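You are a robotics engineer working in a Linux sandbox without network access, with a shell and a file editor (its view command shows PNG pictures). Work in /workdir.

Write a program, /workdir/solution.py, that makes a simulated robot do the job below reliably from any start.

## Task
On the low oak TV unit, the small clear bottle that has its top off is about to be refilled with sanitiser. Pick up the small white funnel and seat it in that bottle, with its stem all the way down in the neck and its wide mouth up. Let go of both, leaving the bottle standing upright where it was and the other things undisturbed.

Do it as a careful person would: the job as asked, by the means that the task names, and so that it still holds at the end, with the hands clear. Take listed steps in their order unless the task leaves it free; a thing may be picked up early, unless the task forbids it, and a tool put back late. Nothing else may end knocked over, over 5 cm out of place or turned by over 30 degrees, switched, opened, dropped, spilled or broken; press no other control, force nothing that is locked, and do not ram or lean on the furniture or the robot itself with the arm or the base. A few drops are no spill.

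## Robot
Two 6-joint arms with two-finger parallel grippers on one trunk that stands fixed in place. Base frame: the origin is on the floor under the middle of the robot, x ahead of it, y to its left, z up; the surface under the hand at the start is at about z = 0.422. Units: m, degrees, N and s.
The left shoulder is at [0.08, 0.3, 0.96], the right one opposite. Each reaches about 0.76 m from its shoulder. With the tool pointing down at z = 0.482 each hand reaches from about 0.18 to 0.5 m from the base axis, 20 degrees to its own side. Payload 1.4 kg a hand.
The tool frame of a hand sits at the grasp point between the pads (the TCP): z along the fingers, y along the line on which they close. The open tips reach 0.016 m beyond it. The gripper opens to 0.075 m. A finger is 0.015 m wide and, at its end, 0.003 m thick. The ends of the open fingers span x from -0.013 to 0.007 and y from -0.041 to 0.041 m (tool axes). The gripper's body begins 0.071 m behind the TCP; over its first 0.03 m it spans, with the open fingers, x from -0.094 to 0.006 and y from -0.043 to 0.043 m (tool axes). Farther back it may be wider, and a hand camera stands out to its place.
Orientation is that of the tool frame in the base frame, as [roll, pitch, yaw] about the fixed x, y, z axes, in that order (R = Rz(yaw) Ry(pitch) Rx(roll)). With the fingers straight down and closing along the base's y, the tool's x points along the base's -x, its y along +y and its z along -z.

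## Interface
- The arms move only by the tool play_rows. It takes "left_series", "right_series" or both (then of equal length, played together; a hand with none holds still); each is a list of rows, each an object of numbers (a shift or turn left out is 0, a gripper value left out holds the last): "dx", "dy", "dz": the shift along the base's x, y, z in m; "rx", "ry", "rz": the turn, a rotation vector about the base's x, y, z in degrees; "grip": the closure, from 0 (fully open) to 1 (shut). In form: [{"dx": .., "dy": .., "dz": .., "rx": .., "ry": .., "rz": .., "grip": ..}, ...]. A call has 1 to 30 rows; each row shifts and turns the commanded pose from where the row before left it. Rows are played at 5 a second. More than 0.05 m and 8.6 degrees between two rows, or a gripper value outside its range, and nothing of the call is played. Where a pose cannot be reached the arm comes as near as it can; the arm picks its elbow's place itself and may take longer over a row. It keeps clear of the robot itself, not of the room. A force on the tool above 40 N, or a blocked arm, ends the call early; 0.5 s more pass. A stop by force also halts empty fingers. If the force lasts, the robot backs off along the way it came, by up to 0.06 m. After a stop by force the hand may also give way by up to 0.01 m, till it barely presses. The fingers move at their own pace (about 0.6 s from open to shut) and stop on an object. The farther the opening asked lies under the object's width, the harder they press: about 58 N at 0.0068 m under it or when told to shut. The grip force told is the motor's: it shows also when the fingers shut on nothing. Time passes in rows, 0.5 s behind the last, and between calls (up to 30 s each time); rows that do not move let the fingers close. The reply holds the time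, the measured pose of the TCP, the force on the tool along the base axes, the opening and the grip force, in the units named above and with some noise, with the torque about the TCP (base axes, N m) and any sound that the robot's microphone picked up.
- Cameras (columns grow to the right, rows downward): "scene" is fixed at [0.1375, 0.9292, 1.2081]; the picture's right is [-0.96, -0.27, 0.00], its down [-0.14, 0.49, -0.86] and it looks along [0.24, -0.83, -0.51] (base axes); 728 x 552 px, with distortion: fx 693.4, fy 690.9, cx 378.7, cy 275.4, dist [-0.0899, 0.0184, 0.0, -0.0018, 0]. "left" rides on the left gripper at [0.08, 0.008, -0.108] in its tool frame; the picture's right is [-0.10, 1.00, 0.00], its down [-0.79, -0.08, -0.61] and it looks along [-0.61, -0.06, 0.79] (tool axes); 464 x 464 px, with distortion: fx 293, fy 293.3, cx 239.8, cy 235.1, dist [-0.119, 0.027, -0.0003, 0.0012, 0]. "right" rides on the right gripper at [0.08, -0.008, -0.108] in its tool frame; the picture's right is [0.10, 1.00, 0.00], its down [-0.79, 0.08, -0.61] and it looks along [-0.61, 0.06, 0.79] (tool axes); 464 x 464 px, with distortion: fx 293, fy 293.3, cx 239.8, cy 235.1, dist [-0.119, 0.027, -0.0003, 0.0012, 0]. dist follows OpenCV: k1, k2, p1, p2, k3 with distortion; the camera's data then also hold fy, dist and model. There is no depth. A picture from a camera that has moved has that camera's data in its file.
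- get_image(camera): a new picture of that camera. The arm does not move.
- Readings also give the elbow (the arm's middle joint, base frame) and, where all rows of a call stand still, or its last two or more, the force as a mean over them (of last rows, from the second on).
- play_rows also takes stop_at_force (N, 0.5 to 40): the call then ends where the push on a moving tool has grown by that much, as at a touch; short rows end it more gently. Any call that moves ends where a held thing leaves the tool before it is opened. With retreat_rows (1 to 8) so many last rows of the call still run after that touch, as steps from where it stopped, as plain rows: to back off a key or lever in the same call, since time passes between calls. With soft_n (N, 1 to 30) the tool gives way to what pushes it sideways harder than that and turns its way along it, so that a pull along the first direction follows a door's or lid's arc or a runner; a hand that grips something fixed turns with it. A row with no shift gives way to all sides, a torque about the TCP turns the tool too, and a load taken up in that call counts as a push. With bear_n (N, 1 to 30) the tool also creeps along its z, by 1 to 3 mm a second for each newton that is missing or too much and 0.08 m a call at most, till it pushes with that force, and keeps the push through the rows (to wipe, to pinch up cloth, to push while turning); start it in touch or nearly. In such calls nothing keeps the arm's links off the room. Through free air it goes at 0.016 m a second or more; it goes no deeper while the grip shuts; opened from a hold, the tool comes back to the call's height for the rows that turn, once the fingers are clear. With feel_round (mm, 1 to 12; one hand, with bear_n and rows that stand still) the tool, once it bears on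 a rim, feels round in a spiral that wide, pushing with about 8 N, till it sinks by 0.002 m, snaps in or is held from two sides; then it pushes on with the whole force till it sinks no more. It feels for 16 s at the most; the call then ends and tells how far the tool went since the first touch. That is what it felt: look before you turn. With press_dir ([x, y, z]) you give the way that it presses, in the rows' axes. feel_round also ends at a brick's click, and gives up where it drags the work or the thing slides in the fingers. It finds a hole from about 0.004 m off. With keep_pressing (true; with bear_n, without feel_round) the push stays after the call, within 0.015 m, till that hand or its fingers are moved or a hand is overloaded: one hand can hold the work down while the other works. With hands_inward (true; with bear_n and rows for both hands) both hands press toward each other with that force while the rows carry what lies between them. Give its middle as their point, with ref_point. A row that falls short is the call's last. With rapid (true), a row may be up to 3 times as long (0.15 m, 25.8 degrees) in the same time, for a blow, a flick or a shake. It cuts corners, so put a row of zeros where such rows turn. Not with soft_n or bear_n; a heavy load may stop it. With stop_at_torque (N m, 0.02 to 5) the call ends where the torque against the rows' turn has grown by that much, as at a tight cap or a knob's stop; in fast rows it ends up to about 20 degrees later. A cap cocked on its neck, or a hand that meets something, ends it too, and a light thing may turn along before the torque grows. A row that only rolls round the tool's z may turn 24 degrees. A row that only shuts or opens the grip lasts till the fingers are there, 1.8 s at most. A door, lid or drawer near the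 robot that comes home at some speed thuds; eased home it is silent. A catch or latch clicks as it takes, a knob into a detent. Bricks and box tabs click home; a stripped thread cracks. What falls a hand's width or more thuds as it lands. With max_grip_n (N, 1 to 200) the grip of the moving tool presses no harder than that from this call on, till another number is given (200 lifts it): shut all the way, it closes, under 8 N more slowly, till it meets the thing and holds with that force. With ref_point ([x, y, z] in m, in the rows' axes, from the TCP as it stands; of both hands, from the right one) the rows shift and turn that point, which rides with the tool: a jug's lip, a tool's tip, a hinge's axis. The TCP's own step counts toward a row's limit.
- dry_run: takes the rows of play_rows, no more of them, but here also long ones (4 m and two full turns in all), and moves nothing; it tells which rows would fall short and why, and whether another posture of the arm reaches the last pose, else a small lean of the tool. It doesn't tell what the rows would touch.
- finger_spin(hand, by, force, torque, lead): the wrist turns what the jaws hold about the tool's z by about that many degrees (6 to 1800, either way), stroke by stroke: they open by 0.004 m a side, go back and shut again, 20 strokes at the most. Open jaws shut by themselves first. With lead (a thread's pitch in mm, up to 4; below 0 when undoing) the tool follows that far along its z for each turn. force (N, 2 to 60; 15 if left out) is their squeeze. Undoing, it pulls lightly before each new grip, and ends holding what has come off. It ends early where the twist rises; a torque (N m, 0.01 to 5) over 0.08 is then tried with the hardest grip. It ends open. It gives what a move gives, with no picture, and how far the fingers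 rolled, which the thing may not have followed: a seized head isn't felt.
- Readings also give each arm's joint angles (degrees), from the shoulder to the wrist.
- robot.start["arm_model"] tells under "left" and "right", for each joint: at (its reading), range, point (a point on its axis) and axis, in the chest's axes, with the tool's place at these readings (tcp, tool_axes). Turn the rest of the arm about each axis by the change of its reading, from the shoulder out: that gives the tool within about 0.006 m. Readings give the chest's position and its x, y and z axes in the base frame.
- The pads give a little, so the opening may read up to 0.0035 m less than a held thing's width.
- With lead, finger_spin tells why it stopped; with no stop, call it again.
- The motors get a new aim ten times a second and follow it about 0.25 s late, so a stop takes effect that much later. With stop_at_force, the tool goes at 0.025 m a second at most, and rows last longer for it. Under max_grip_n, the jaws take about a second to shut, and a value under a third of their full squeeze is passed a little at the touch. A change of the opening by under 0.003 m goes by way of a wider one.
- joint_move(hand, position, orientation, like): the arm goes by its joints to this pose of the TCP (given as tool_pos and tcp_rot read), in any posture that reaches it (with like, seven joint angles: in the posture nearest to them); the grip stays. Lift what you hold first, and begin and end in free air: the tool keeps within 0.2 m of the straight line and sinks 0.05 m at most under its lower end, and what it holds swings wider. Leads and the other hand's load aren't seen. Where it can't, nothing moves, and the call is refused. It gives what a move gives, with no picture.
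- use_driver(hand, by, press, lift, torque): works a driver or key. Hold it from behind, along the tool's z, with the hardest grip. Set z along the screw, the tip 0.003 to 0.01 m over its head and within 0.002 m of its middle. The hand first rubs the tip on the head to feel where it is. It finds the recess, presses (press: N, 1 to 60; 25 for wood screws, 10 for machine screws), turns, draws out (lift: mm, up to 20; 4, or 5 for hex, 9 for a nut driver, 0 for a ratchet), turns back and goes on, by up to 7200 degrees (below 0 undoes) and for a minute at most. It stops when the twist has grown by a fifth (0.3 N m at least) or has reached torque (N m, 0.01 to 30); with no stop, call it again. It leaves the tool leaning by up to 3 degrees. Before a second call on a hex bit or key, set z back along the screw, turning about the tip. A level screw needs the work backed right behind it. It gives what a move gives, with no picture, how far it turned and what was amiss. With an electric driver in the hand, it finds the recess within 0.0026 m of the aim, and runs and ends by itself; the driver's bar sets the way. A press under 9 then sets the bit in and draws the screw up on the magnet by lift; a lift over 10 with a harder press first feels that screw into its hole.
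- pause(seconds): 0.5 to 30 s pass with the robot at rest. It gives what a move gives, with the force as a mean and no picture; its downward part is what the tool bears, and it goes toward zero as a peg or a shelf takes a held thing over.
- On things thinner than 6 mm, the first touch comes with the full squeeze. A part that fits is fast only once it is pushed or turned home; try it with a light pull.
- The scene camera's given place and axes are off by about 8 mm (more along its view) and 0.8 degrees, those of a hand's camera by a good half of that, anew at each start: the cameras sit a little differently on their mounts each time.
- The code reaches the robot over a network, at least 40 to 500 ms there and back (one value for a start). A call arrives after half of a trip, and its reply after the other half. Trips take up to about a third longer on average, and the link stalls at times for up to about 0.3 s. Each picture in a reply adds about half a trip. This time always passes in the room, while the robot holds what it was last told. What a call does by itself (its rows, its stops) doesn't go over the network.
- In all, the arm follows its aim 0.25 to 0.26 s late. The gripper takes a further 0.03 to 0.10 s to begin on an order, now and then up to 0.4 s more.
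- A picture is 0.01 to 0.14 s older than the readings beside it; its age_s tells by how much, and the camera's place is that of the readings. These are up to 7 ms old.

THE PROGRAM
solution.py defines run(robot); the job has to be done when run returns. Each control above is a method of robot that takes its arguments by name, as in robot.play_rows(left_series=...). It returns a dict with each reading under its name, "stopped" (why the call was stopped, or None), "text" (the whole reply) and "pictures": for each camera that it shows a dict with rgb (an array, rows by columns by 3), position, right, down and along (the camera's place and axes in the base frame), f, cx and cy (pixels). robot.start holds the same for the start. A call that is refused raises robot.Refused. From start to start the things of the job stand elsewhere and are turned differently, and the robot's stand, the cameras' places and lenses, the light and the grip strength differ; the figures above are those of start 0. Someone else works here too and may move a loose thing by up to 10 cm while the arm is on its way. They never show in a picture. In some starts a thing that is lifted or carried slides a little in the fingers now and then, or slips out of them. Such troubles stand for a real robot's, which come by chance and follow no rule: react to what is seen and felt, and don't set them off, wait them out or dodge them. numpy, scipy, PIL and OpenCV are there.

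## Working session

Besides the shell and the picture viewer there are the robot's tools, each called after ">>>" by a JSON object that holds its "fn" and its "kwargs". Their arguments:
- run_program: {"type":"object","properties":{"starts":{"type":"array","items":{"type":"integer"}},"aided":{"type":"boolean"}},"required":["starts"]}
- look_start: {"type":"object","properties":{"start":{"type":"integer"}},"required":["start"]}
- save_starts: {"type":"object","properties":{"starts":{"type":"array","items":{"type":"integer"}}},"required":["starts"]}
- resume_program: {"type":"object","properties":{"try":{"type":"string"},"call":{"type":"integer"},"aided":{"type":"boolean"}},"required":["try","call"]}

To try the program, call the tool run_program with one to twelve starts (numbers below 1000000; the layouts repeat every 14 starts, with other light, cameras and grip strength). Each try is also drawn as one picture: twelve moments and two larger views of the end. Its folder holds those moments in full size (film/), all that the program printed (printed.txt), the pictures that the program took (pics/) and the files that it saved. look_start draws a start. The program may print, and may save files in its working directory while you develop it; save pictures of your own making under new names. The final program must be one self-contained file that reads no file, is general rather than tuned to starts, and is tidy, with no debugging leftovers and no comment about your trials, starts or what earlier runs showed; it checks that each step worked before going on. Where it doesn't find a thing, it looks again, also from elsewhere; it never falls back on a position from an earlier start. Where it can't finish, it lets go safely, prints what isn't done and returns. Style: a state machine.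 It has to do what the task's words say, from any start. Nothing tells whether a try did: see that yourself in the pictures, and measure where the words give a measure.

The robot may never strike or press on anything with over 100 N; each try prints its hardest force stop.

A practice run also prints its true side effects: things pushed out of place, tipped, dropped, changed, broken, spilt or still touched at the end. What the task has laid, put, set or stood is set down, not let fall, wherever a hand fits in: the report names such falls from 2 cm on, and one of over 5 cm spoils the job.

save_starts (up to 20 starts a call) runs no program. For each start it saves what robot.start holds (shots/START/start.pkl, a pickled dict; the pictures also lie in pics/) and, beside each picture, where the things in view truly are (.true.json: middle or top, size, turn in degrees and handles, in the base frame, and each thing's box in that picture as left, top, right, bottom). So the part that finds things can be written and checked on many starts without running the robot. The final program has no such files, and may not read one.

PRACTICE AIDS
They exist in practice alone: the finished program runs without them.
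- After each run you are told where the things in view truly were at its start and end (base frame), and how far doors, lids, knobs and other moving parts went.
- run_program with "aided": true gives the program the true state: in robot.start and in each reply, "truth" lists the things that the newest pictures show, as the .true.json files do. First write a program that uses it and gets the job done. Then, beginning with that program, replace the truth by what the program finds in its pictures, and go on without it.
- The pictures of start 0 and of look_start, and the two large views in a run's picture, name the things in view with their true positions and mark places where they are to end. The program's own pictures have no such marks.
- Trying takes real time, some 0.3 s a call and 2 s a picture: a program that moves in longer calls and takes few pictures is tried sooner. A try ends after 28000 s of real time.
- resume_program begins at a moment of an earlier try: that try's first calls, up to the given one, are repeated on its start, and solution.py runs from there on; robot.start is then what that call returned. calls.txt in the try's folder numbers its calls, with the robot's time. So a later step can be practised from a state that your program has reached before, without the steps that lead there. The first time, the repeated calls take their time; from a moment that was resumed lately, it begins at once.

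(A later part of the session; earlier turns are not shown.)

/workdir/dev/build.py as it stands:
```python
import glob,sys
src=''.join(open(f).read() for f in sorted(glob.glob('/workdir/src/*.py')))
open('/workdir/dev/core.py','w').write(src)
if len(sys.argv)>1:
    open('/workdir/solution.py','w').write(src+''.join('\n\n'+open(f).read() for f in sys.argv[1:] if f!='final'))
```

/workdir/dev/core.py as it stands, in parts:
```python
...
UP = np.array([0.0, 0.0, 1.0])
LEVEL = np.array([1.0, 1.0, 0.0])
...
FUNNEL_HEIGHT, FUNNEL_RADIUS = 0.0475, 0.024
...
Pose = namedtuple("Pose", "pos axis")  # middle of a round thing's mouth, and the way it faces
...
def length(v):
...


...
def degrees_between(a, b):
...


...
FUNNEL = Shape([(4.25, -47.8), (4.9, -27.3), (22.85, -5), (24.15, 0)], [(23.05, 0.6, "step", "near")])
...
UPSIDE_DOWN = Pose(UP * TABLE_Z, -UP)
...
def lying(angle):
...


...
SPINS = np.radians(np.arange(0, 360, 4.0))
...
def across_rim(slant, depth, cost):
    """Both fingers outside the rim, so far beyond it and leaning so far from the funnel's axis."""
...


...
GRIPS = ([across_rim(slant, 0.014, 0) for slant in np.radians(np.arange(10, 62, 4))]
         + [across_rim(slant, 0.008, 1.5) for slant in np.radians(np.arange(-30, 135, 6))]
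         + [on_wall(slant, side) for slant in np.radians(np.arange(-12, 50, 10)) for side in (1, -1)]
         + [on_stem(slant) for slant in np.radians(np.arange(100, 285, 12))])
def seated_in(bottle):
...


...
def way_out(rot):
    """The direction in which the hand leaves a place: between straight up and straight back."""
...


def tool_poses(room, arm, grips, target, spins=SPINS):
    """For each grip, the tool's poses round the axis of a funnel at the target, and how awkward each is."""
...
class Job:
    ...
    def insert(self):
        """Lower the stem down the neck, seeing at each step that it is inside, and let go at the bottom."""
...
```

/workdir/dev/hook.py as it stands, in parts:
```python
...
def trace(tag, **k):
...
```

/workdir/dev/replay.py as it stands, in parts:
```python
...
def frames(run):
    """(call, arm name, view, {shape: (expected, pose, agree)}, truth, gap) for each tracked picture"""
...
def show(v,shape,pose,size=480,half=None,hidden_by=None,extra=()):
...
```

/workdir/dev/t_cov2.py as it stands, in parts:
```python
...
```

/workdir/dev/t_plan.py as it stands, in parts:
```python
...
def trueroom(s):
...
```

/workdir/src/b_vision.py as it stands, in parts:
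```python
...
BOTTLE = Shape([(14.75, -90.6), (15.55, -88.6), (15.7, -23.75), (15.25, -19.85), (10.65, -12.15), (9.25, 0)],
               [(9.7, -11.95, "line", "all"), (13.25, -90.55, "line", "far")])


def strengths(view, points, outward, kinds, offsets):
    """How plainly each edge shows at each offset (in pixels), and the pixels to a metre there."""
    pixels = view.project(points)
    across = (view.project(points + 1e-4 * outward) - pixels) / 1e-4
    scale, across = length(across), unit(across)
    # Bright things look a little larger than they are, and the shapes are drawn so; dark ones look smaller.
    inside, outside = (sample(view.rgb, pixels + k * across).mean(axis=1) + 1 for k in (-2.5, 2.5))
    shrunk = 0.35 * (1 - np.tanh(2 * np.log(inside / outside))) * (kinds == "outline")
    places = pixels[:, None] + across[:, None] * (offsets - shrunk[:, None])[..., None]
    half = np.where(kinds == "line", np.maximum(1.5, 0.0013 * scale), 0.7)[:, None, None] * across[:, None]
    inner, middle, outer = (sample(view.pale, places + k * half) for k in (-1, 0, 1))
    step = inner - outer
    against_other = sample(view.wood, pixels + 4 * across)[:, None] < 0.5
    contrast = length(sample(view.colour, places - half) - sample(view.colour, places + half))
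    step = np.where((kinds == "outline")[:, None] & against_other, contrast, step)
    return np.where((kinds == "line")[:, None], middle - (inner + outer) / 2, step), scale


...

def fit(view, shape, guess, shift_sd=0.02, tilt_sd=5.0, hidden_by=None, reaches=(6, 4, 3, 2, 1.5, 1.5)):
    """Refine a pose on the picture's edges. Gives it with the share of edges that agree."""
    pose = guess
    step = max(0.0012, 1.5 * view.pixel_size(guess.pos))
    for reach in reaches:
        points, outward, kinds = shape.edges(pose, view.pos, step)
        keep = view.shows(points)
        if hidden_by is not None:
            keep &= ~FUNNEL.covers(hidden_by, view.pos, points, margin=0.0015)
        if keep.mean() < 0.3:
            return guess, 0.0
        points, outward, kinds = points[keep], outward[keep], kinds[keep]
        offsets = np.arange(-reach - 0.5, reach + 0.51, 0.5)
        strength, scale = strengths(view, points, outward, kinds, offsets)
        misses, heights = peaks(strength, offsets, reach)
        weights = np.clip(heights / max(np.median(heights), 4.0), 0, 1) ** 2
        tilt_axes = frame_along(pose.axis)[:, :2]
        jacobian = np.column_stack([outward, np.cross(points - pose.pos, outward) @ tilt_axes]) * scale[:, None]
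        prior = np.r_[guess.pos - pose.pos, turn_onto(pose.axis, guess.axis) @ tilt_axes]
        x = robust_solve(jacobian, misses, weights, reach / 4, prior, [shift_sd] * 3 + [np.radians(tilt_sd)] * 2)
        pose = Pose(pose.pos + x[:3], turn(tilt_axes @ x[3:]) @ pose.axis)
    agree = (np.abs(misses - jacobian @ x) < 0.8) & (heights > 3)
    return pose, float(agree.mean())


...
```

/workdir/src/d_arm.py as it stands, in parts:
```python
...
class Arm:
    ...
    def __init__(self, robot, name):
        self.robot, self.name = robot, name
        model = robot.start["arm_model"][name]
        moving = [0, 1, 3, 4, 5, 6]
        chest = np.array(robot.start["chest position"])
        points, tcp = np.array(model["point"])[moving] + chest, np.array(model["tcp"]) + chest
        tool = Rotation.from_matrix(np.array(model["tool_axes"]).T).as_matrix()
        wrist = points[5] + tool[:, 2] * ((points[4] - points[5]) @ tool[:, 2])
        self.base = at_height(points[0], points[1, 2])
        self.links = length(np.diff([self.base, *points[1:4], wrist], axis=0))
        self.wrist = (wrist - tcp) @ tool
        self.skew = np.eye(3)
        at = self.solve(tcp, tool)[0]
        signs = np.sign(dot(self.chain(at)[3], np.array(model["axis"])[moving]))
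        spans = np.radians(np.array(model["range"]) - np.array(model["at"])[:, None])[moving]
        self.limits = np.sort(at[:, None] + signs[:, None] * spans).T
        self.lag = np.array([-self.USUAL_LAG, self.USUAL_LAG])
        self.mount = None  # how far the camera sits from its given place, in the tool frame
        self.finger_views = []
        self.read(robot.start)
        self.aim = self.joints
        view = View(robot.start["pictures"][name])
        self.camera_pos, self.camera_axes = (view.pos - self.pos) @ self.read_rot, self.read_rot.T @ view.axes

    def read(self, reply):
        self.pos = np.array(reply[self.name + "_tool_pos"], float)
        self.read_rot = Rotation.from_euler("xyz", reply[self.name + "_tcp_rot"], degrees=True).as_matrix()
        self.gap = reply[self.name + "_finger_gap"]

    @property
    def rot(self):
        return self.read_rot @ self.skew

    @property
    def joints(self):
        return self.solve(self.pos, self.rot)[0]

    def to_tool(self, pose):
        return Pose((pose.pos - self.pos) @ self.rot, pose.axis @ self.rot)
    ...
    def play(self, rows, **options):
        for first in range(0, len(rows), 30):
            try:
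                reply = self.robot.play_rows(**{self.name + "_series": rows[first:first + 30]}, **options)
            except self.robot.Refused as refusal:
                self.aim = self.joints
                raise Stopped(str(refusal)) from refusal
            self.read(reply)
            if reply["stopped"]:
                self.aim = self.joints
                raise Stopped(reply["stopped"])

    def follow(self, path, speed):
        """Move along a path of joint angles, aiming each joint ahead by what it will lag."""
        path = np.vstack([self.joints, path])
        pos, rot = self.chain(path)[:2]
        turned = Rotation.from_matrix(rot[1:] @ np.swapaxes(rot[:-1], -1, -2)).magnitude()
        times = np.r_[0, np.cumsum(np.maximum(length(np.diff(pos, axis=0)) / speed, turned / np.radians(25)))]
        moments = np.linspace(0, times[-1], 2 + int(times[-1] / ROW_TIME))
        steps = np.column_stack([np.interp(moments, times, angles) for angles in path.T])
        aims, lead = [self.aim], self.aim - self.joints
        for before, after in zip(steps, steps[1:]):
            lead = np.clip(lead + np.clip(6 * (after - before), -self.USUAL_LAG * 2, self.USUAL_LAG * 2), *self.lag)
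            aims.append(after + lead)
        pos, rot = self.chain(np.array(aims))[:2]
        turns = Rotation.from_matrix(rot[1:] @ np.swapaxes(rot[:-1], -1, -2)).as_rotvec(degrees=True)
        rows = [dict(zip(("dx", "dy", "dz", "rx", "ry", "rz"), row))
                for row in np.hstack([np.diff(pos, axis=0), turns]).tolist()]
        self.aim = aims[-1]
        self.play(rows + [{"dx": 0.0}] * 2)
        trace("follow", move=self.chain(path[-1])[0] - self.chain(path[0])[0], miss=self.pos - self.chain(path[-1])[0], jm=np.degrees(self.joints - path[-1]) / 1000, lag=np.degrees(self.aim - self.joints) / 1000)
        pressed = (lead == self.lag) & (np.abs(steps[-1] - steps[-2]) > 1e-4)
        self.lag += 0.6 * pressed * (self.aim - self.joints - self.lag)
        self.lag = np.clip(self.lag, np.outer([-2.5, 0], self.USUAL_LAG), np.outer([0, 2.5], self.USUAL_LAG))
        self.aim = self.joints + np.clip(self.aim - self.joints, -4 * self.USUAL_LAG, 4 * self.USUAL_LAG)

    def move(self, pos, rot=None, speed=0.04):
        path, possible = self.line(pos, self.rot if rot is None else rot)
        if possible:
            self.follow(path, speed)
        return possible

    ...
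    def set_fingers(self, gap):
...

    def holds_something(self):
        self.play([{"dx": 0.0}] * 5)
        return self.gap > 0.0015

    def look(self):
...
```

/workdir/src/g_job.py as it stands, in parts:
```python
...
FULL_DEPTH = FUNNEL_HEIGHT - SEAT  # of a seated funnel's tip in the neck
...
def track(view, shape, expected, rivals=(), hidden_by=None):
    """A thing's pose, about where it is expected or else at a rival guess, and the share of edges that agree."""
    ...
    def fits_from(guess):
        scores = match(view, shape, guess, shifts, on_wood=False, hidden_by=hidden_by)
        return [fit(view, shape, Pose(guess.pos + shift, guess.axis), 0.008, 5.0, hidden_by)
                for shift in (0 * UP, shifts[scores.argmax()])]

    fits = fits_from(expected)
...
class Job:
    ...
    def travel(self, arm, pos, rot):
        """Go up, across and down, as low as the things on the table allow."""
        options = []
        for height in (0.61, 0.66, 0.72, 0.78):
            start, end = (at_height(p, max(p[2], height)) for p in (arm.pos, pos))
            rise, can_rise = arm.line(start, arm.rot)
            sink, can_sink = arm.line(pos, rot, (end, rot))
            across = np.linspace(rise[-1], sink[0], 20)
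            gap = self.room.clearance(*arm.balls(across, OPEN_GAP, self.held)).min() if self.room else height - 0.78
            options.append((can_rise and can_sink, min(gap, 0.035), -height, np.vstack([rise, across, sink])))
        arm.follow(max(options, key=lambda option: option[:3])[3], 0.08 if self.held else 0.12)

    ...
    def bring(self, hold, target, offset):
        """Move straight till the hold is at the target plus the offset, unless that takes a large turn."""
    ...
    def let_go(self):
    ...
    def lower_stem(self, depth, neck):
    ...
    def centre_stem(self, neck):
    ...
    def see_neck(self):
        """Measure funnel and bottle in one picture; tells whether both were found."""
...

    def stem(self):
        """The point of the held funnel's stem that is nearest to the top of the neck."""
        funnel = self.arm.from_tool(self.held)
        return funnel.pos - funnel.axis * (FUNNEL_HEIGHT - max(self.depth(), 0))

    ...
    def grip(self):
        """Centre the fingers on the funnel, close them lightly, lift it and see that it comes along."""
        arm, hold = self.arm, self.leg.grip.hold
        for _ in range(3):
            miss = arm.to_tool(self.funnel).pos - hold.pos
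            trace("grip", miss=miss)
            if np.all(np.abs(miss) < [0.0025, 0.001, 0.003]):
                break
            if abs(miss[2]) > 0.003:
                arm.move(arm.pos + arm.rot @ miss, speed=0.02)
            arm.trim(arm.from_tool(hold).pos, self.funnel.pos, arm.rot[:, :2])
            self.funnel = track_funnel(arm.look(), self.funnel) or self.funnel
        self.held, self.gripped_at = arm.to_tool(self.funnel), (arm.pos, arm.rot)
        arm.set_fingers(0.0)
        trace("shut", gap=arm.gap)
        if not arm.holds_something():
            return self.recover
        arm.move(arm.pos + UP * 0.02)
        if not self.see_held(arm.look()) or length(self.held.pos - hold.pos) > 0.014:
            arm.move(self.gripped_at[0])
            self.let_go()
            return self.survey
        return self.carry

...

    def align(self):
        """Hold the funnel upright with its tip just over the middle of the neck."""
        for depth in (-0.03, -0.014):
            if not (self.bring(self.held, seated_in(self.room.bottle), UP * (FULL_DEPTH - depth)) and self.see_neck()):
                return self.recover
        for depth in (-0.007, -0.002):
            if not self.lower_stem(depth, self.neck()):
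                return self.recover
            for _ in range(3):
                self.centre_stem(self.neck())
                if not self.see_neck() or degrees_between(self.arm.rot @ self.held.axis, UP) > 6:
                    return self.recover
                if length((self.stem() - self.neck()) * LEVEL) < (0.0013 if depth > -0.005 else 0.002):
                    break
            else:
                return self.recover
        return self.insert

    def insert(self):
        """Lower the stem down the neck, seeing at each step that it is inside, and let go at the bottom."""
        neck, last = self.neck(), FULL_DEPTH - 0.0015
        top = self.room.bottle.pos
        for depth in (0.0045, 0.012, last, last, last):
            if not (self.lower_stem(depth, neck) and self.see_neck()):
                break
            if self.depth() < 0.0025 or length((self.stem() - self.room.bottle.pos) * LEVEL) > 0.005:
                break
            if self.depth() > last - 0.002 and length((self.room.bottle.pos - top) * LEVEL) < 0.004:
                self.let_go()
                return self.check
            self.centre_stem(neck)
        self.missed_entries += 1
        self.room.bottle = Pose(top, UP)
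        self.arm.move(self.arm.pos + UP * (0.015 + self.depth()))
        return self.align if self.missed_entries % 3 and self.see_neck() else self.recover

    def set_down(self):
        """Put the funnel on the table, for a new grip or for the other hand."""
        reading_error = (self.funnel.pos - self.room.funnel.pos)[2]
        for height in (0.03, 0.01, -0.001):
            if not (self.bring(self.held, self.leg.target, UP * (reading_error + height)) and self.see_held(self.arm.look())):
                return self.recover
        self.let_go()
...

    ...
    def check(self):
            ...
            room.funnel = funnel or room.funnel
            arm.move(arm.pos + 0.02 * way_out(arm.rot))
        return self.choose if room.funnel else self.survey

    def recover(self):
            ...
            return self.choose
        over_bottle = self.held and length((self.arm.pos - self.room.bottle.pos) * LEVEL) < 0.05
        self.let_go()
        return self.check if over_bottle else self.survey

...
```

View /tmp/o.png

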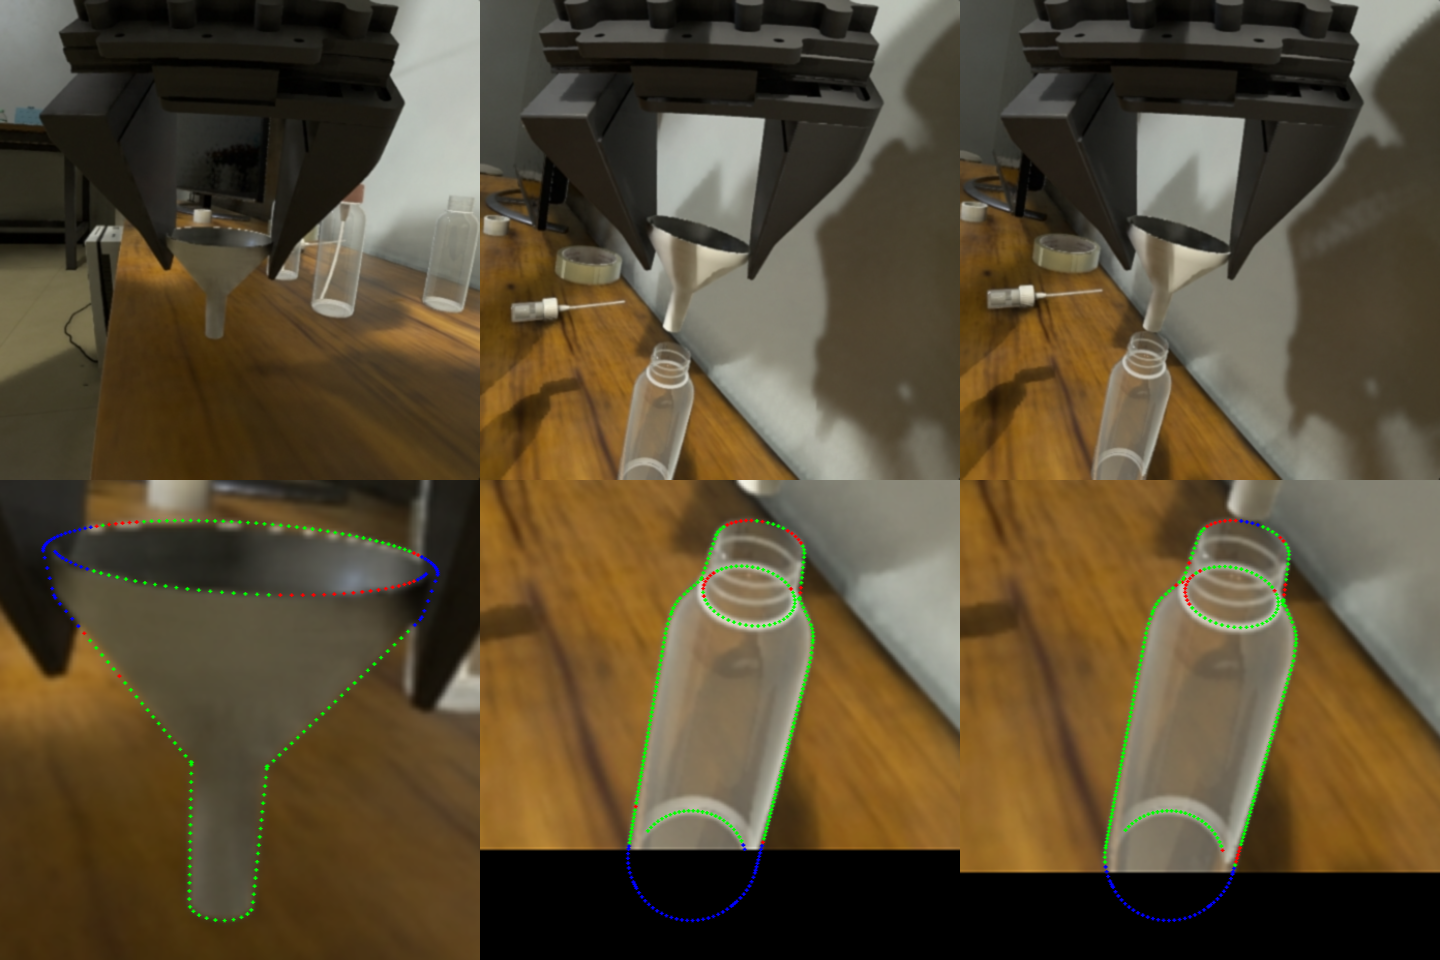

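```bash
cd /workdir; awk '/#106 track B/,/== choose call 136/' runs/010_start16/trace.txt | cut -c1-150 | grep -v "track [FB]" | sed 's/  follow //'; awk '/== align/,/== recover/' runs/010_start15/trace.txt | head -42 | cut -c1-150 | sed 's/  follow //; s/ TF.*//' | tail -22
```

```text
  neck depth -14.6 miss [-1.6 2.6 14.8]
move [1.6 -2.6 -7.6] miss [-0.5 -0.1 -0.3] jm [0.0 0.0 -0.0 0.1 0.0 -0.2] lag [-0.1 1.2 -0.7 0.7 0.3 -0.1]
move [0.5 0.2 0.3] miss [2.8 1.3 1.6] jm [0.0 0.3 -0.7 -0.1 -0.1 0.1] lag [-0.1 1.0 -0.0 -0.2 0.3 -0.2]
move [-2.6 -1.2 -1.5] miss [-1.6 -0.6 -1.2] jm [-0.0 0.1 -0.2 0.6 0.2 -0.1] lag [-0.1 0.9 0.2 0.1 0.1 -0.1]
move [1.7 0.6 0.9] miss [1.0 0.2 0.3] jm [-0.0 0.3 -0.8 0.4 0.0 -0.0] lag [-0.1 0.5 0.9 -0.8 -0.3 -0.1]
move [-0.9 -0.2 -0.5] miss [1.9 1.4 2.0] jm [0.1 -0.1 -0.1 -0.2 -0.0 0.0] lag [-0.1 0.6 0.2 0.3 0.2 -0.1]
move [-1.8 -1.2 -1.0] miss [1.1 0.0 0.7] jm [-0.1 0.2 -0.6 0.4 0.1 0.0] lag [-0.0 0.5 0.7 -0.0 -0.3 -0.2]
  neck depth -7.9 miss [-0.6 2.9 8.1]
move [0.4 -2.3 0.3] miss [0.5 -0.1 0.3] jm [0.0 0.1 -0.2 -0.0 -0.1 -0.1] lag [-0.1 0.6 0.2 0.1 -0.4 -0.1]
  neck depth -8.5 miss [0.0 -0.6 8.6]
move [-0.0 0.6 -6.5] miss [2.6 1.8 1.6] jm [0.0 0.5 -1.3 0.5 0.1 -0.0] lag [0.1 0.8 0.6 -0.3 -0.5 0.1]
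move [-2.3 -1.6 -1.3] miss [1.1 1.1 1.1] jm [0.0 0.1 -0.4 0.1 0.1 0.0] lag [0.1 0.7 0.5 -0.1 -0.6 0.1]
move [-1.1 -1.0 -0.6] miss [2.6 1.3 2.4] jm [-0.0 0.0 -0.5 0.0 0.2 -0.0] lag [0.2 0.7 0.6 -0.0 -0.7 0.1]
move [-2.3 -1.3 -1.3] miss [2.1 1.1 1.2] jm [-0.0 0.0 -0.1 -0.6 0.1 0.0] lag [0.2 0.6 0.1 0.6 -0.6 0.1]
move [-2.1 -1.1 -1.2] miss [-0.3 0.6 0.2] jm [0.1 -0.1 0.1 -0.0 -0.1 0.0] lag [0.1 0.7 -0.0 0.4 -0.4 0.1]
  neck depth -3.8 miss [-1.3 -0.9 3.9]
move [1.1 0.7 0.6] miss [1.5 0.4 1.1] jm [0.0 0.2 -0.6 0.2 -0.1 -0.1] lag [0.1 0.6 0.6 -0.6 0.0 0.1]
move [-1.3 -0.4 -0.7] miss [1.3 1.0 1.7] jm [-0.0 0.0 -0.5 0.4 0.2 0.0] lag [0.1 0.6 0.6 -0.0 0.1 0.1]
move [-1.1 -0.9 -0.6] miss [1.2 0.6 0.8] jm [0.0 -0.1 0.3 -0.6 0.0 -0.0] lag [0.1 0.7 -0.2 1.0 -0.3 0.1]
move [-1.3 -0.6 -0.7] miss [-0.6 -0.5 -0.6] jm [-0.0 0.1 -0.2 0.4 0.0 0.0] lag [0.1 0.6 0.2 0.4 -0.4 0.1]
move [0.7 0.5 0.4] miss [2.2 1.0 1.5] jm [-0.0 0.0 -0.3 -0.3 0.1 -0.0] lag [0.1 0.5 0.3 -0.2 -0.2 0.1]
  neck depth -6.6 miss [2.7 1.4 6.7]
move [-2.2 -1.1 -1.2] miss [-1.5 -1.1 -2.2] jm [-0.0 0.2 -0.1 0.1 0.0 -0.1] lag [0.1 0.4 0.1 0.4 -0.4 0.1]
move [1.4 1.0 0.7] miss [3.3 1.9 3.3] jm [0.0 0.1 -0.8 0.1 -0.1 0.0] lag [0.1 0.3 0.9 -0.6 0.1 0.1]
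move [-3.1 -1.7 -1.7] miss [1.4 0.2 1.7] jm [-0.0 -0.1 -0.1 0.0 0.0 0.0] lag [0.1 0.4 0.2 0.2 -0.3 0.1]
move [-1.2 -0.2 -0.7] miss [-1.3 0.3 -0.5] jm [0.0 0.0 -0.1 0.4 0.2 0.0] lag [0.1 0.4 0.2 0.0 -0.1 0.0]
move [1.2 -0.2 0.7] miss [2.0 0.6 1.4] jm [-0.0 0.2 -0.6 0.1 -0.1 0.1] lag [0.1 0.2 0.7 -0.7 -0.4 -0.0]
  neck depth -7.6 miss [1.4 1.0 7.7]
== recover call 133 t=340 right [622.7 -89.1 559.7] gap 44.2 held [-4.5 0.2 2.2]<yaw -159 tilt 137>
move [-0.0 -0.0 35.0] miss [3.7 1.5 2.0] jm [0.0 0.2 -0.7 -0.4 -0.1 -0.1] lag [0.1 -0.9 0.7 -0.3 -0.3 0.1]
move [-21.6 2.7 55.9] miss [2.4 0.5 1.2] jm [-0.1 0.2 -0.6 0.1 0.0 -0.0] lag [0.2 -0.9 1.0 -0.5 -0.4 0.3]
== choose call 136 t=347 right [608.0 -84.1 653.8] gap 44.2 held [-4.5 0.2 2.2]<yaw -159 tilt 137>
  neck depth -5.5 miss [-1.5 3.9 5.6]
move [1.2 -3.2 2.0] miss [-0.0 -0.0 0.2] jm [-0.1 -0.0 0.1 -0.2 0.2 0.0] lag [0.1 0.6 -0.3 -0.1 -0.2 -0.1]
  #46 track F 0.95 [355.5 -69.2 564.1][-0.2 -0.1] d[0.9 -2.8 -0.6] 
  #46 track B 0.91 [354.3 -66.4 509.8][0.0 -0.0] d[-0.5 -0.5 0.1] 
  neck depth -6.8 miss [1.4 -2.7 6.8]
== recover call 46 t=115 left [353.2 -64.6 562.2] gap 45.9 held [-5.1 0.1 2.0]<yaw -179 tilt 138>
== align call 51 t=126 left [341.4 -33.6 612.8] gap 45.9 held [-3.0 0.3 -2.2]<yaw -180 tilt 140>
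move [12.6 -32.2 -29.4] miss [-0.3 1.4 -0.5] jm [0.1 0.0 0.2 -0.0 -0.1 0.0] lag [-0.4 0.7 -0.5 0.6 0.6 -0.3]
  #53 track F 0.94 [355.2 -68.7 584.4][0.7 -2.0] d[1.3 -3.9 -1.8] 
  #53 track B 0.92 [353.5 -67.0 509.3][-0.1 0.4] d[-1.1 -0.6 -0.2] 
  neck depth -27.5 miss [1.1 -0.0 27.6]
move [-1.7 1.8 -13.8] miss [-0.8 -0.3 0.5] jm [-0.1 -0.1 0.1 0.0 -0.1 -0.0] lag [0.1 0.8 -0.1 -0.5 -0.1 -0.3]
  #55 track F 0.92 [352.3 -67.4 571.3][0.1 0.4] d[0.1 -0.2 -0.1] 
  #55 track B 0.89 [355.5 -66.0 509.7][-0.0 0.2] d[1.9 1.0 0.4] 
  neck depth -14.0 miss [-3.3 -1.8 14.0]
move [3.3 1.8 -7.0] miss [1.5 -0.7 1.2] jm [0.1 -0.1 -0.0 -0.1 -0.2 0.4] lag [0.1 0.9 -0.4 -0.4 -0.2 -0.1]
move [-1.4 0.7 -0.7] miss [-0.3 0.9 -0.2] jm [-0.0 -0.1 0.1 0.0 0.3 -0.1] lag [0.2 0.9 -0.6 0.5 -0.5 0.0]
move [0.2 -0.8 0.5] miss [-0.3 -0.5 -0.4] jm [0.0 0.1 -0.1 -0.2 -0.2 0.0] lag [0.1 0.7 -0.4 -0.3 -0.1 0.0]
move [0.3 0.5 -0.2] miss [0.2 0.0 0.2] jm [-0.0 -0.1 -0.0 0.1 0.1 -0.1] lag [0.2 0.8 -0.3 -0.1 0.1 0.1]
  #60 track F 0.93 [355.4 -65.5 564.7][0.2 0.4] d[0.0 0.0 0.0] 
  #60 track B 0.94 [355.0 -66.2 509.9][-0.1 0.2] d[-0.4 -0.2 0.1] 
  neck depth -7.3 miss [0.2 0.3 7.3]
```

```bash
cd /workdir; python3 - <<'E'
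p='src/d_arm.py'; s=open(p).read()
a=s.index('        pressed = (lead == self.lag)'); b=s.index('    def move(self')
s=s[:a]+'''        self.learn_lag((lead == self.lag) & (np.abs(steps[-1] - steps[-2]) > 1e-4))

    def learn_lag(self, pressed):
        """Adjust the play of each joint to how far it has come to rest from its aim."""
        lag = self.aim - self.joints
        low, high = self.lag + 0.3 * (pressed + pressed[::-1] * 0.0) * (lag - self.lag)
        half = np.clip((high - low) / 2, 0.4 * self.USUAL_LAG, 2 * self.USUAL_LAG)
        middle = (low + high) / 2 + 0.3 * (pressed * (lag - self.lag)).sum(axis=0)
        self.lag = np.clip(middle, lag - half, lag + half) + np.outer([-1, 1], half)

'''.replace("(pressed + pressed[::-1] * 0.0)","pressed")+s[b:]
s=s.replace('''            except self.robot.Refused as refusal:
                self.aim = self.joints
                raise''','''            except self.robot.Refused as refusal:
                self.relax()
                raise''').replace('''            if reply["stopped"]:
                self.aim = self.joints
''','''            if reply["stopped"]:
                self.relax()
''')
s=s.replace('''        self.lag = np.array([-self.USUAL_LAG, self.USUAL_LAG])
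''','').replace('''        self.read(robot.start)
        self.aim = self.joints
''','''        self.read(robot.start)
        self.relax()
''')
s=s.replace('''    @property
    def rot(self):''','''    def relax(self):
        """Take the joints to be at their aims, in the middle of their play."""
        self.aim, self.lag = self.joints, np.outer([-1, 1], self.USUAL_LAG)

    @property
    def rot(self):''')
open(p,'w').write(s)
E
python3 dev/build.py; python3 dev/t_hold.py 010_start15 | sed -n 1,12p
cat > /tmp/v4.py <<'E'
import sys; sys.path.insert(0,'/workdir/dev')
from replay import *
run=sys.argv[1]; want=[int(a) for a in sys.argv[2:]]
ims=[]
for n,name,v,fs,T,gap in frames(run):
    if n in want:
        F=fs['F'][1]; ims.append(show(v,FUNNEL,F))
cv2.imwrite('/tmp/o.png',np.hstack(ims))
E
python3 /tmp/v4.py 010_start15 $(python3 dev/t_hold.py 010_start15 | awk '$1>=39&&$1<=51{print $1}' | tail -3)
```

```text
30 86 45.9 5.6 [-1.5  1.6  0.3] side -0.4 slant 41.9  0.87
32 91 45.9 5.1 [ 1.3  2.7 -3.5] side -0.2 slant 42.5  0.71
34 97 45.9 5.3 [-0.   2.2 -1.7] side -0.3 slant 42.3  0.71
36 101 45.9 4.6 [-1.8  1.6  0.6] side -0.3 slant 42.0  0.94
38 103 45.9 5.1 [-1.8  1.6  0.6] side -0.3 slant 42.0  0.95
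44 112 45.9 5.3 [-0.   2.  -1.7] side -0.1 slant 42.4  0.77
46 115 45.9 5.4 [-1.8  1.6  0.7] side -0.3 slant 42.0  0.95
51 126 45.9 5.5 [ 0.4  1.8 -3.6] side -0.1 slant 40.1  0.72
53 131 45.9 5.0 [-1.6  1.6  0.5] side -0.4 slant 42.0  0.94
55 134 45.9 5.3 [-1.8  1.6  0.7] side -0.4 slant 42.0  0.92
60 140 45.9 4.4 [-1.7  1.6  0.6] side -0.4 slant 42.0  0.93
66 149 45.9 4.9 [-1.7  1.6  0.6] side -0.4 slant 42.0  0.94
```

View /tmp/o.png

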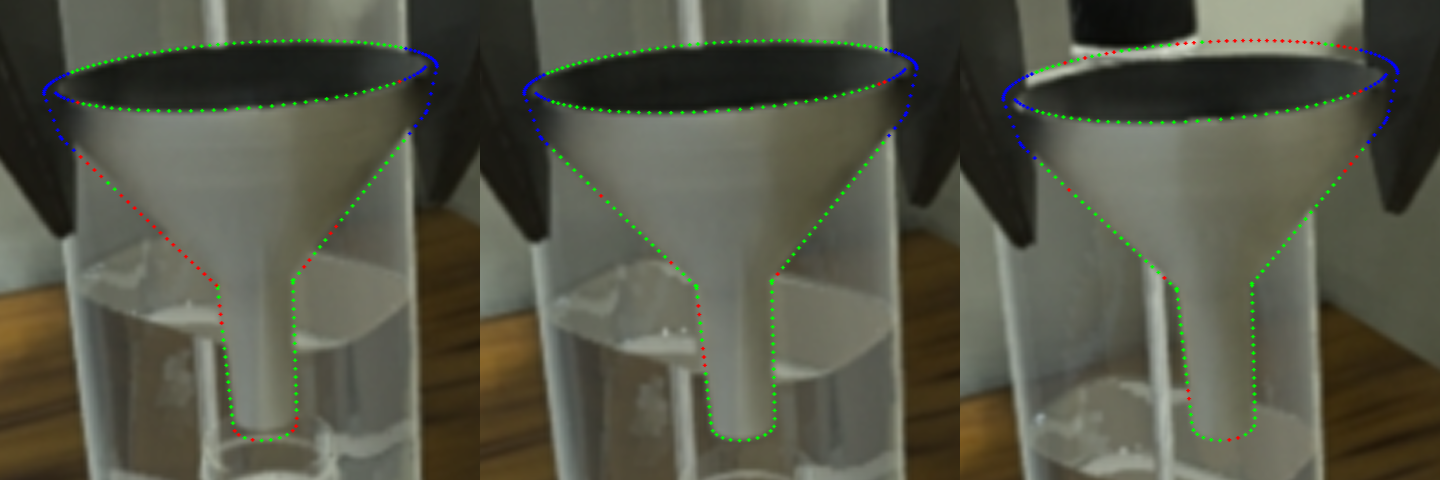

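```bash
cd /workdir; python3 - <<'E'
p='src/g_job.py'; s=open(p).read()
s=s.replace('''        return [fit(view, shape, Pose(guess.pos + shift, guess.axis), 0.008, 5.0, hidden_by)
                for shift in (0 * UP, shifts[scores.argmax()])]
''','''        return [fit(view, shape, Pose(guess.pos + shift, guess.axis), 0.008, 5.0, hidden_by, reaches)
                for shift in (0 * UP, shifts[scores.argmax()]) for reaches in (WIDE_SEARCH, NARROW_SEARCH)]
''')
open(p,'w').write(s)
p='src/b_vision.py'; s=open(p).read()
s=s.replace("reaches=(6, 4, 3, 2, 1.5, 1.5)):","reaches=WIDE_SEARCH):")
s=s.replace('''def strengths(''','''WIDE_SEARCH, NARROW_SEARCH = (6, 4, 3, 2, 1.5, 1.5), (2, 1.5, 1, 1, 1.5)  # pixels to an edge, in each round of a fit


def strengths(''').replace('''"far")])


WIDE''','''"far")])

WIDE''')
open(p,'w').write(s)
E
python3 dev/build.py; cat > dev/t_seq.py <<'E'
import sys; sys.path.insert(0,'/workdir/dev')
from replay import *
for run in sys.argv[1:]:
    prev=None; old=[]; new=[]; bo=[]; bn=[]
    for n,name,v,fs,T,gap in frames(run):
        if 'F' not in fs or not fs['F'][1] or gap>.05 or .01<gap<.04 or gap<.002: prev=None; continue
        e,F,a=fs['F']; cam=lambda p:Pose((p.pos-v.pos)@v.axes,p.axis@v.axes)
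        if prev: e=Pose(v.pos+v.axes@prev.pos,v.axes@prev.axis)
        G,b=track(v,FUNNEL,e); prev=cam(G)
        tip=lambda p:length(p.pos-p.axis*FUNNEL_HEIGHT-v.pos)*1000
        old.append((tip(F),a)); new.append((tip(G),b))
        if 'B' in fs and fs['B'][1]:
            B,c=track(v,BOTTLE,Pose(fs['B'][0].pos,UP),(),G); bo.append(fs['B'][2]); bn.append((c,length(B.pos-fs['B'][1].pos)*1000))
    old,new,bn=np.array(old),np.array(new),np.array(bn)
    j=lambda x:'jump rms %.2f max %.1f agree %.2f min %.2f'%(np.sqrt(np.mean(np.diff(x[:,0])[np.abs(np.diff(x[:,0]))<7]**2)),np.abs(np.diff(x[:,0])).max(),x[:,1].mean(),x[:,1].min())
    print(run,'| old',j(old),'| new',j(new),'| B %.2f -> %.2f moved max %.1f'%(np.mean(bo),bn[:,0].mean(),bn[:,1].max()),flush=True)
E
python3 dev/t_seq.py 010_start15 010_start11 009_start6 010_start8 010_start19 > /tmp/a.txt & python3 dev/t_seq.py 010_start14 010_start18 010_start21 009_start9 009_start10 009_start3; wait; cat /tmp/a.txt
```

```text
010_start14 | old jump rms 0.14 max 0.3 agree 0.91 min 0.83 | new jump rms 0.14 max 0.2 agree 0.92 min 0.83 | B 0.90 -> 0.90 moved max 0.0
010_start18 | old jump rms 2.23 max 4.8 agree 0.93 min 0.70 | new jump rms 0.70 max 1.6 agree 0.95 min 0.92 | B 0.97 -> 0.97 moved max 0.0
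010_start21 | old jump rms 0.42 max 0.8 agree 0.93 min 0.85 | new jump rms 0.44 max 0.8 agree 0.93 min 0.85 | B 0.93 -> 0.93 moved max 0.0
009_start9 | old jump rms 1.49 max 5.5 agree 0.94 min 0.90 | new jump rms 1.53 max 5.6 agree 0.95 min 0.90 | B 0.92 -> 0.93 moved max 0.1
009_start10 | old jump rms 0.37 max 0.8 agree 0.90 min 0.85 | new jump rms 0.37 max 0.8 agree 0.91 min 0.85 | B 0.98 -> 0.98 moved max 0.1
009_start3 | old jump rms 0.59 max 0.9 agree 0.85 min 0.71 | new jump rms 0.60 max 0.9 agree 0.85 min 0.71 | B 0.94 -> 0.95 moved max 0.0
010_start15 | old jump rms 2.50 max 4.8 agree 0.86 min 0.71 | new jump rms 0.60 max 1.8 agree 0.92 min 0.87 | B 0.93 -> 0.93 moved max 0.0
010_start11 | old jump rms 0.30 max 0.5 agree 0.85 min 0.75 | new jump rms 1.00 max 3.6 agree 0.85 min 0.76 | B 0.85 -> 0.85 moved max 0.1
009_start6 | old jump rms 1.16 max 9.0 agree 0.77 min 0.68 | new jump rms 0.88 max 3.3 agree 0.77 min 0.69 | B 0.90 -> 0.90 moved max 0.1
010_start8 | old jump rms 0.43 max 0.9 agree 0.86 min 0.75 | new jump rms 0.45 max 0.9 agree 0.86 min 0.77 | B 0.79 -> 0.80 moved max 0.1
010_start19 | old jump rms 0.53 max 1.3 agree 0.91 min 0.84 | new jump rms 0.54 max 1.3 agree 0.92 min 0.84 | B 0.93 -> 0.93 moved max 0.0
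```

```bash
cd /workdir; cat dev/t_plan.py | head -30; cat dev/t_cov3.py | head -40
```

```text
from util import *
import core
core.trace=lambda *a,**k:None
class R: pass
def trueroom(s):
    d,T=load(s); r=R(); r.start=d
    arms=[Arm(r,'left'),Arm(r,'right')]
    room=Room.__new__(Room)
    room.funnel=Pose(at_height(np.array(T[FN]['centre']),.469),UP); room.bottle=Pose(at_height(np.array(T[BN]['centre']),.513),UP)
    P=np.array(T['large black-topped pump bottle']['centre'])
    room.posts=[Post(at_height(P,.622),.045),Post(at_height(P,.672),.035)]+[Post(at_height(np.array(T[n]['centre']),.546),.018) for n in('small pink-topped lotion bottle','small pink-topped spray bottle') if n in T]
    aw=bearing(np.radians(-45.)); room.wall=(aw,P@aw+.19)
    return room,arms
if __name__=='__main__':
  for s in range(14):
    try: room,arms=trueroom(s)
    except KeyError as e: print(s,e); continue
    t=time.time(); leg=plan(room,arms); t=time.time()-t
    if not leg: print(s,None); continue
    o=''
    for tg in(room.funnel,leg.target):
        c=pose_costs(room,leg.arm,leg.hold,tg);pos,rot=best_pose(room,leg.arm,leg.hold,tg);j,sp=leg.arm.solve(pos,rot)
        o+=' | cost %.1f spare %.0f gap %.0f j %s'%(c.min(),sp*1000,1000*room.clearance(*leg.arm.balls(j,.075),spare_bottle=tg.pos[2]<.5),np.degrees(j).round())
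    print(s,leg.arm.name,round(np.degrees(np.arccos(-leg.hold.axis[2]))),(leg.target.pos*1000).round(),'%.1fs'%t,o)
  for a in arms:
    for n in range(3):
        j,sp=a.solve(*lookout(a,n));print(a.name,n,np.degrees(j),a.can_take(j,sp),room.clearance(*a.balls(j,.075)))
from t_cov2 import *
out=[]
for s,room,arms,F in cases(7,1):
    room.funnel=F; info.clear(); leg=plan(room,arms); out.append([s,info.get('total',-1),info.get('rest',-1)])
    if out[-1][1]>45: print(s,(F.pos*1000).round(),round(np.degrees(np.arctan2(F.axis[1],F.axis[0]))),leg and desc(leg),out[-1][1:],flush=True)
out=np.array(out); print('nopick',(out[:,1]<0).mean(),'inf',np.isinf(out[:,1]).mean(),'direct',(out[:,2]==0).mean(),np.percentile(out[out[:,1]>=0,1],[25,50,75,90]))
```

```bash
cd /workdir; cat > dev/t_map.py <<'E'
from t_plan import *
room,arms=trueroom(int(sys.argv[1]))
away,wall=room.wall; along=np.cross(UP,away)
sets={'now':GRIPS,'negA':GRIPS+[across_rim(s,.008,3) for s in np.radians(np.arange(-132,-30,8))]}
if len(sys.argv)>2: sets={'now':GRIPS}
things=np.array([p.top for p in room.posts]+[room.bottle.pos])*LEVEL; rad=np.array([p.radius for p in room.posts]+[.016])
A=np.arange(.12,.62,.035)
print('things (depth,along)',[(round(wall-t@away,2),round(t@along,2)) for t in things])
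for dep in np.arange(.05,.36,.035):
    rows={k:'' for k in sets}; up=''
    for al in A:
        c=away*(wall-dep)+along*al
        for k,G in sets.items():
            if (length(c-things)-rad).min()<.03: rows[k]+=' #'; continue
            ok=0
            for yaw in np.arange(9)*2*np.pi/9:
                st=lying(yaw); F=Pose(c+st.pos+.015*st.axis*LEVEL,st.axis)
                ok+=any(np.isfinite(tool_poses(room,a,G,F,SPINS[::2])[2].min()) for a in arms)
            rows[k]+=' %d'%ok
        F=Pose(c+UPSIDE_DOWN.pos,-UP); up+=' #' if (length(c-things)-rad).min()<.03 else ' +' if any(np.isfinite(tool_poses(room,a,GRIPS,F,SPINS[::2])[2].min()) for a in arms) else ' .'
    print('%.2f'%dep,' | '.join(rows.values()),'|',up,flush=True)
print(A.round(2)*100)
E
time python3 dev/t_map.py 2
```

```text
things (depth,along) [(np.float64(0.19), np.float64(0.17)), (np.float64(0.19), np.float64(0.17)), (np.float64(0.19), np.float64(0.4)), (np.float64(0.19), np.float64(0.48)), (np.float64(0.09), np.float64(0.38))]
0.05  6 3 2 0 0 0 0 # 0 0 0 0 0 0 0 |  6 3 2 0 0 0 0 # 0 0 0 0 0 0 0 |  + + + . . . . # . . . . . . .
0.09  7 4 1 0 0 0 0 # # 0 0 0 0 0 0 |  7 4 1 0 0 0 0 # # 0 0 0 0 0 0 |  + + + . . . . # # . . . . . .
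0.12  7 # # 0 0 1 0 # # 0 0 0 0 0 0 |  8 # # 0 0 1 0 # # 0 0 0 0 0 0 |  + # # . . . . # # . . . . . .
0.16  # # # # 0 0 2 0 # 0 # # 0 0 0 |  # # # # 0 0 2 0 # 0 # # 0 0 0 |  # # # # . . + . # . # # . . .
0.19  # # # # 3 5 4 # # # # # 0 0 0 |  # # # # 3 5 4 # # # # # 0 0 0 |  # # # # + + + # # # # # . . .
0.23  # # # # 7 8 8 # # 3 # # 0 0 0 |  # # # # 7 8 9 # # 3 # # 0 0 0 |  # # # # + + + # # + # # . . .
0.26  9 # # 8 9 9 9 9 9 9 8 3 3 0 0 |  9 # # 8 9 9 9 9 9 9 8 3 3 0 0 |  + # # + + + + + + + + + + . .
0.30  9 9 9 9 9 9 9 9 9 9 9 9 6 4 2 |  9 9 9 9 9 9 9 9 9 9 9 9 7 4 2 |  + + + + + + + + + + + + + + .
0.33  9 9 9 9 9 9 9 9 9 9 9 9 9 8 4 |  9 9 9 9 9 9 9 9 9 9 9 9 9 9 4 |  + + + + + + + + + + + + + + +
[12. 16. 19. 22. 26. 30. 33. 36. 40. 44. 47. 50. 54. 58. 61.]
real	0m21.107s
user	0m21.188s
sys	0m0.108s
```

```bash
cd /workdir; python3 - <<'E'
p='src/g_job.py'; s=open(p).read()
def rep(a,b,n=1):
    global s
    assert s.count(a)>=1,a
    s=s.replace(a,b)
rep('''        options = []
        for height in (0.61''','''        if length(pos - arm.pos) < 0.05 and Rotation.from_matrix(rot @ arm.rot.T).magnitude() < 0.3 and arm.move(pos, rot):
            return
        options = []
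        for height in (0.61''')
rep('''            options.append((can_rise and can_sink, min(gap, 0.035), -height, np.vstack([rise, across, sink])))
        arm.follow(max(options, key=lambda option: option[:3])[3], 0.08 if self.held else 0.12)''','''            options.append((can_rise and can_sink, min(gap, 0.035) - 0.04 * height, np.vstack([rise, across, sink])))
        arm.follow(max(options, key=lambda option: option[:2])[2], 0.08 if self.held else 0.12)''')
a=s.index('    def align(self)'); b=s.index('    def set_down')
s=s[:a]+'''    def align(self):
        """Hold the funnel upright, a finger's width over the neck."""
        for depth in (-0.03, -0.014, -0.014, -0.014):
            if not (self.bring(self.held, seated_in(self.room.bottle), UP * (FULL_DEPTH - depth)) and self.see_neck()):
                return self.recover
            if depth > -0.02 and self.tilt() < 3:
                break
        return self.centre

    def centre(self):
        """Bring the tip of the stem to just over the middle of the neck."""
        for depth, tolerance in ((-0.007, 0.0025), (-0.002, 0.0013)):
            for attempt in range(4):
                if attempt == 0 or self.depth() < depth - 0.003:
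                    self.lower_stem(depth, self.neck())
                self.centre_stem(self.neck())
                if not self.see_neck() or self.tilt() > 6:
                    return self.withdraw
                if length((self.stem() - self.neck()) * LEVEL) < tolerance:
                    break
            else:
                return self.withdraw
        return self.insert

    def insert(self):
        """Lower the stem down the neck, seeing at each step that it is inside, and let go at the bottom."""
        neck, top, last = self.neck(), self.room.bottle.pos, FULL_DEPTH - 0.0015
        for depth in (0.0045, 0.012, last, last, last):
            if not (self.lower_stem(depth, neck) and self.see_neck()):
                break
            if self.depth() < 0.0025 or length((self.stem() - self.room.bottle.pos) * LEVEL) > 0.005:
                break
            if self.depth() > last - 0.002 and length((self.room.bottle.pos - top) * LEVEL) < 0.004:
                self.let_go()
                return self.check
            self.centre_stem(neck)
        self.room.bottle = Pose(top, UP)
        return self.withdraw

    def withdraw(self):
        """Lift the stem clear of the neck, to aim again."""
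        self.missed_entries += 1
        self.arm.move(self.arm.pos + UP * max(0.015 + self.depth(), 0.003))
        return self.align if self.missed_entries % 4 and self.see_neck() else self.recover

'''+s[b:]
rep('''    def stem(self):''','''    def tilt(self):
        return degrees_between(self.arm.rot @ self.held.axis, self.room.bottle.axis)

    def stem(self):''')
rep("            arm.move(arm.pos + 0.02 * way_out(arm.rot))\n        return self.choose if","            arm.move(arm.pos - 0.01 * way_out(arm.rot))\n        return self.choose if")
rep('''        over_bottle = self.held and length((self.arm.pos - self.room.bottle.pos) * LEVEL) < 0.05
        self.let_go()
        return self.check if over_bottle else self.survey''','''        at_neck = self.held and length(self.stem() - self.room.bottle.pos) < 0.03
        self.let_go()
        return self.check if at_neck else self.survey''')
rep("        arm.set_fingers(0.0)\n","        arm.shut()\n")
open(p,'w').write(s)
p='src/d_arm.py'; s=open(p).read()
rep('''    def holds_something(self):
        self.play([{"dx": 0.0}] * 5)
        return self.gap > 0.0015
''','''    def shut(self):
        self.set_fingers(0.0)
        self.play([{"dx": 0.0}] * 5)
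        self.gripping_gap = self.gap

    def holds_something(self):
        self.play([{"dx": 0.0}] * 5)
        return self.gap > max(0.0015, 0.6 * self.gripping_gap)
''')
rep('''        self.finger_views = []
''','''        self.finger_views = []
        self.gripping_gap = 0.0
''')
open(p,'w').write(s)
E
python3 dev/build.py dev/hook.py; grep -E "TF.*t67" runs/010_start8/trace.txt | head -1 | grep -o "TF.*"; cat > dev/moves.sh <<'E'
#!/bin/bash
# first funnel truth and first toppled/moved truth for each try
for d in /workdir/runs/$1_start*; do grep -o "TF\[[^]]*\] t[0-9]*" $d/trace.txt | uniq | head -2 | tr '\n' ' '; echo $(basename $d); done
E
```

```text
TF[367, -72, 435] t67 TB[557, -91] t0
```

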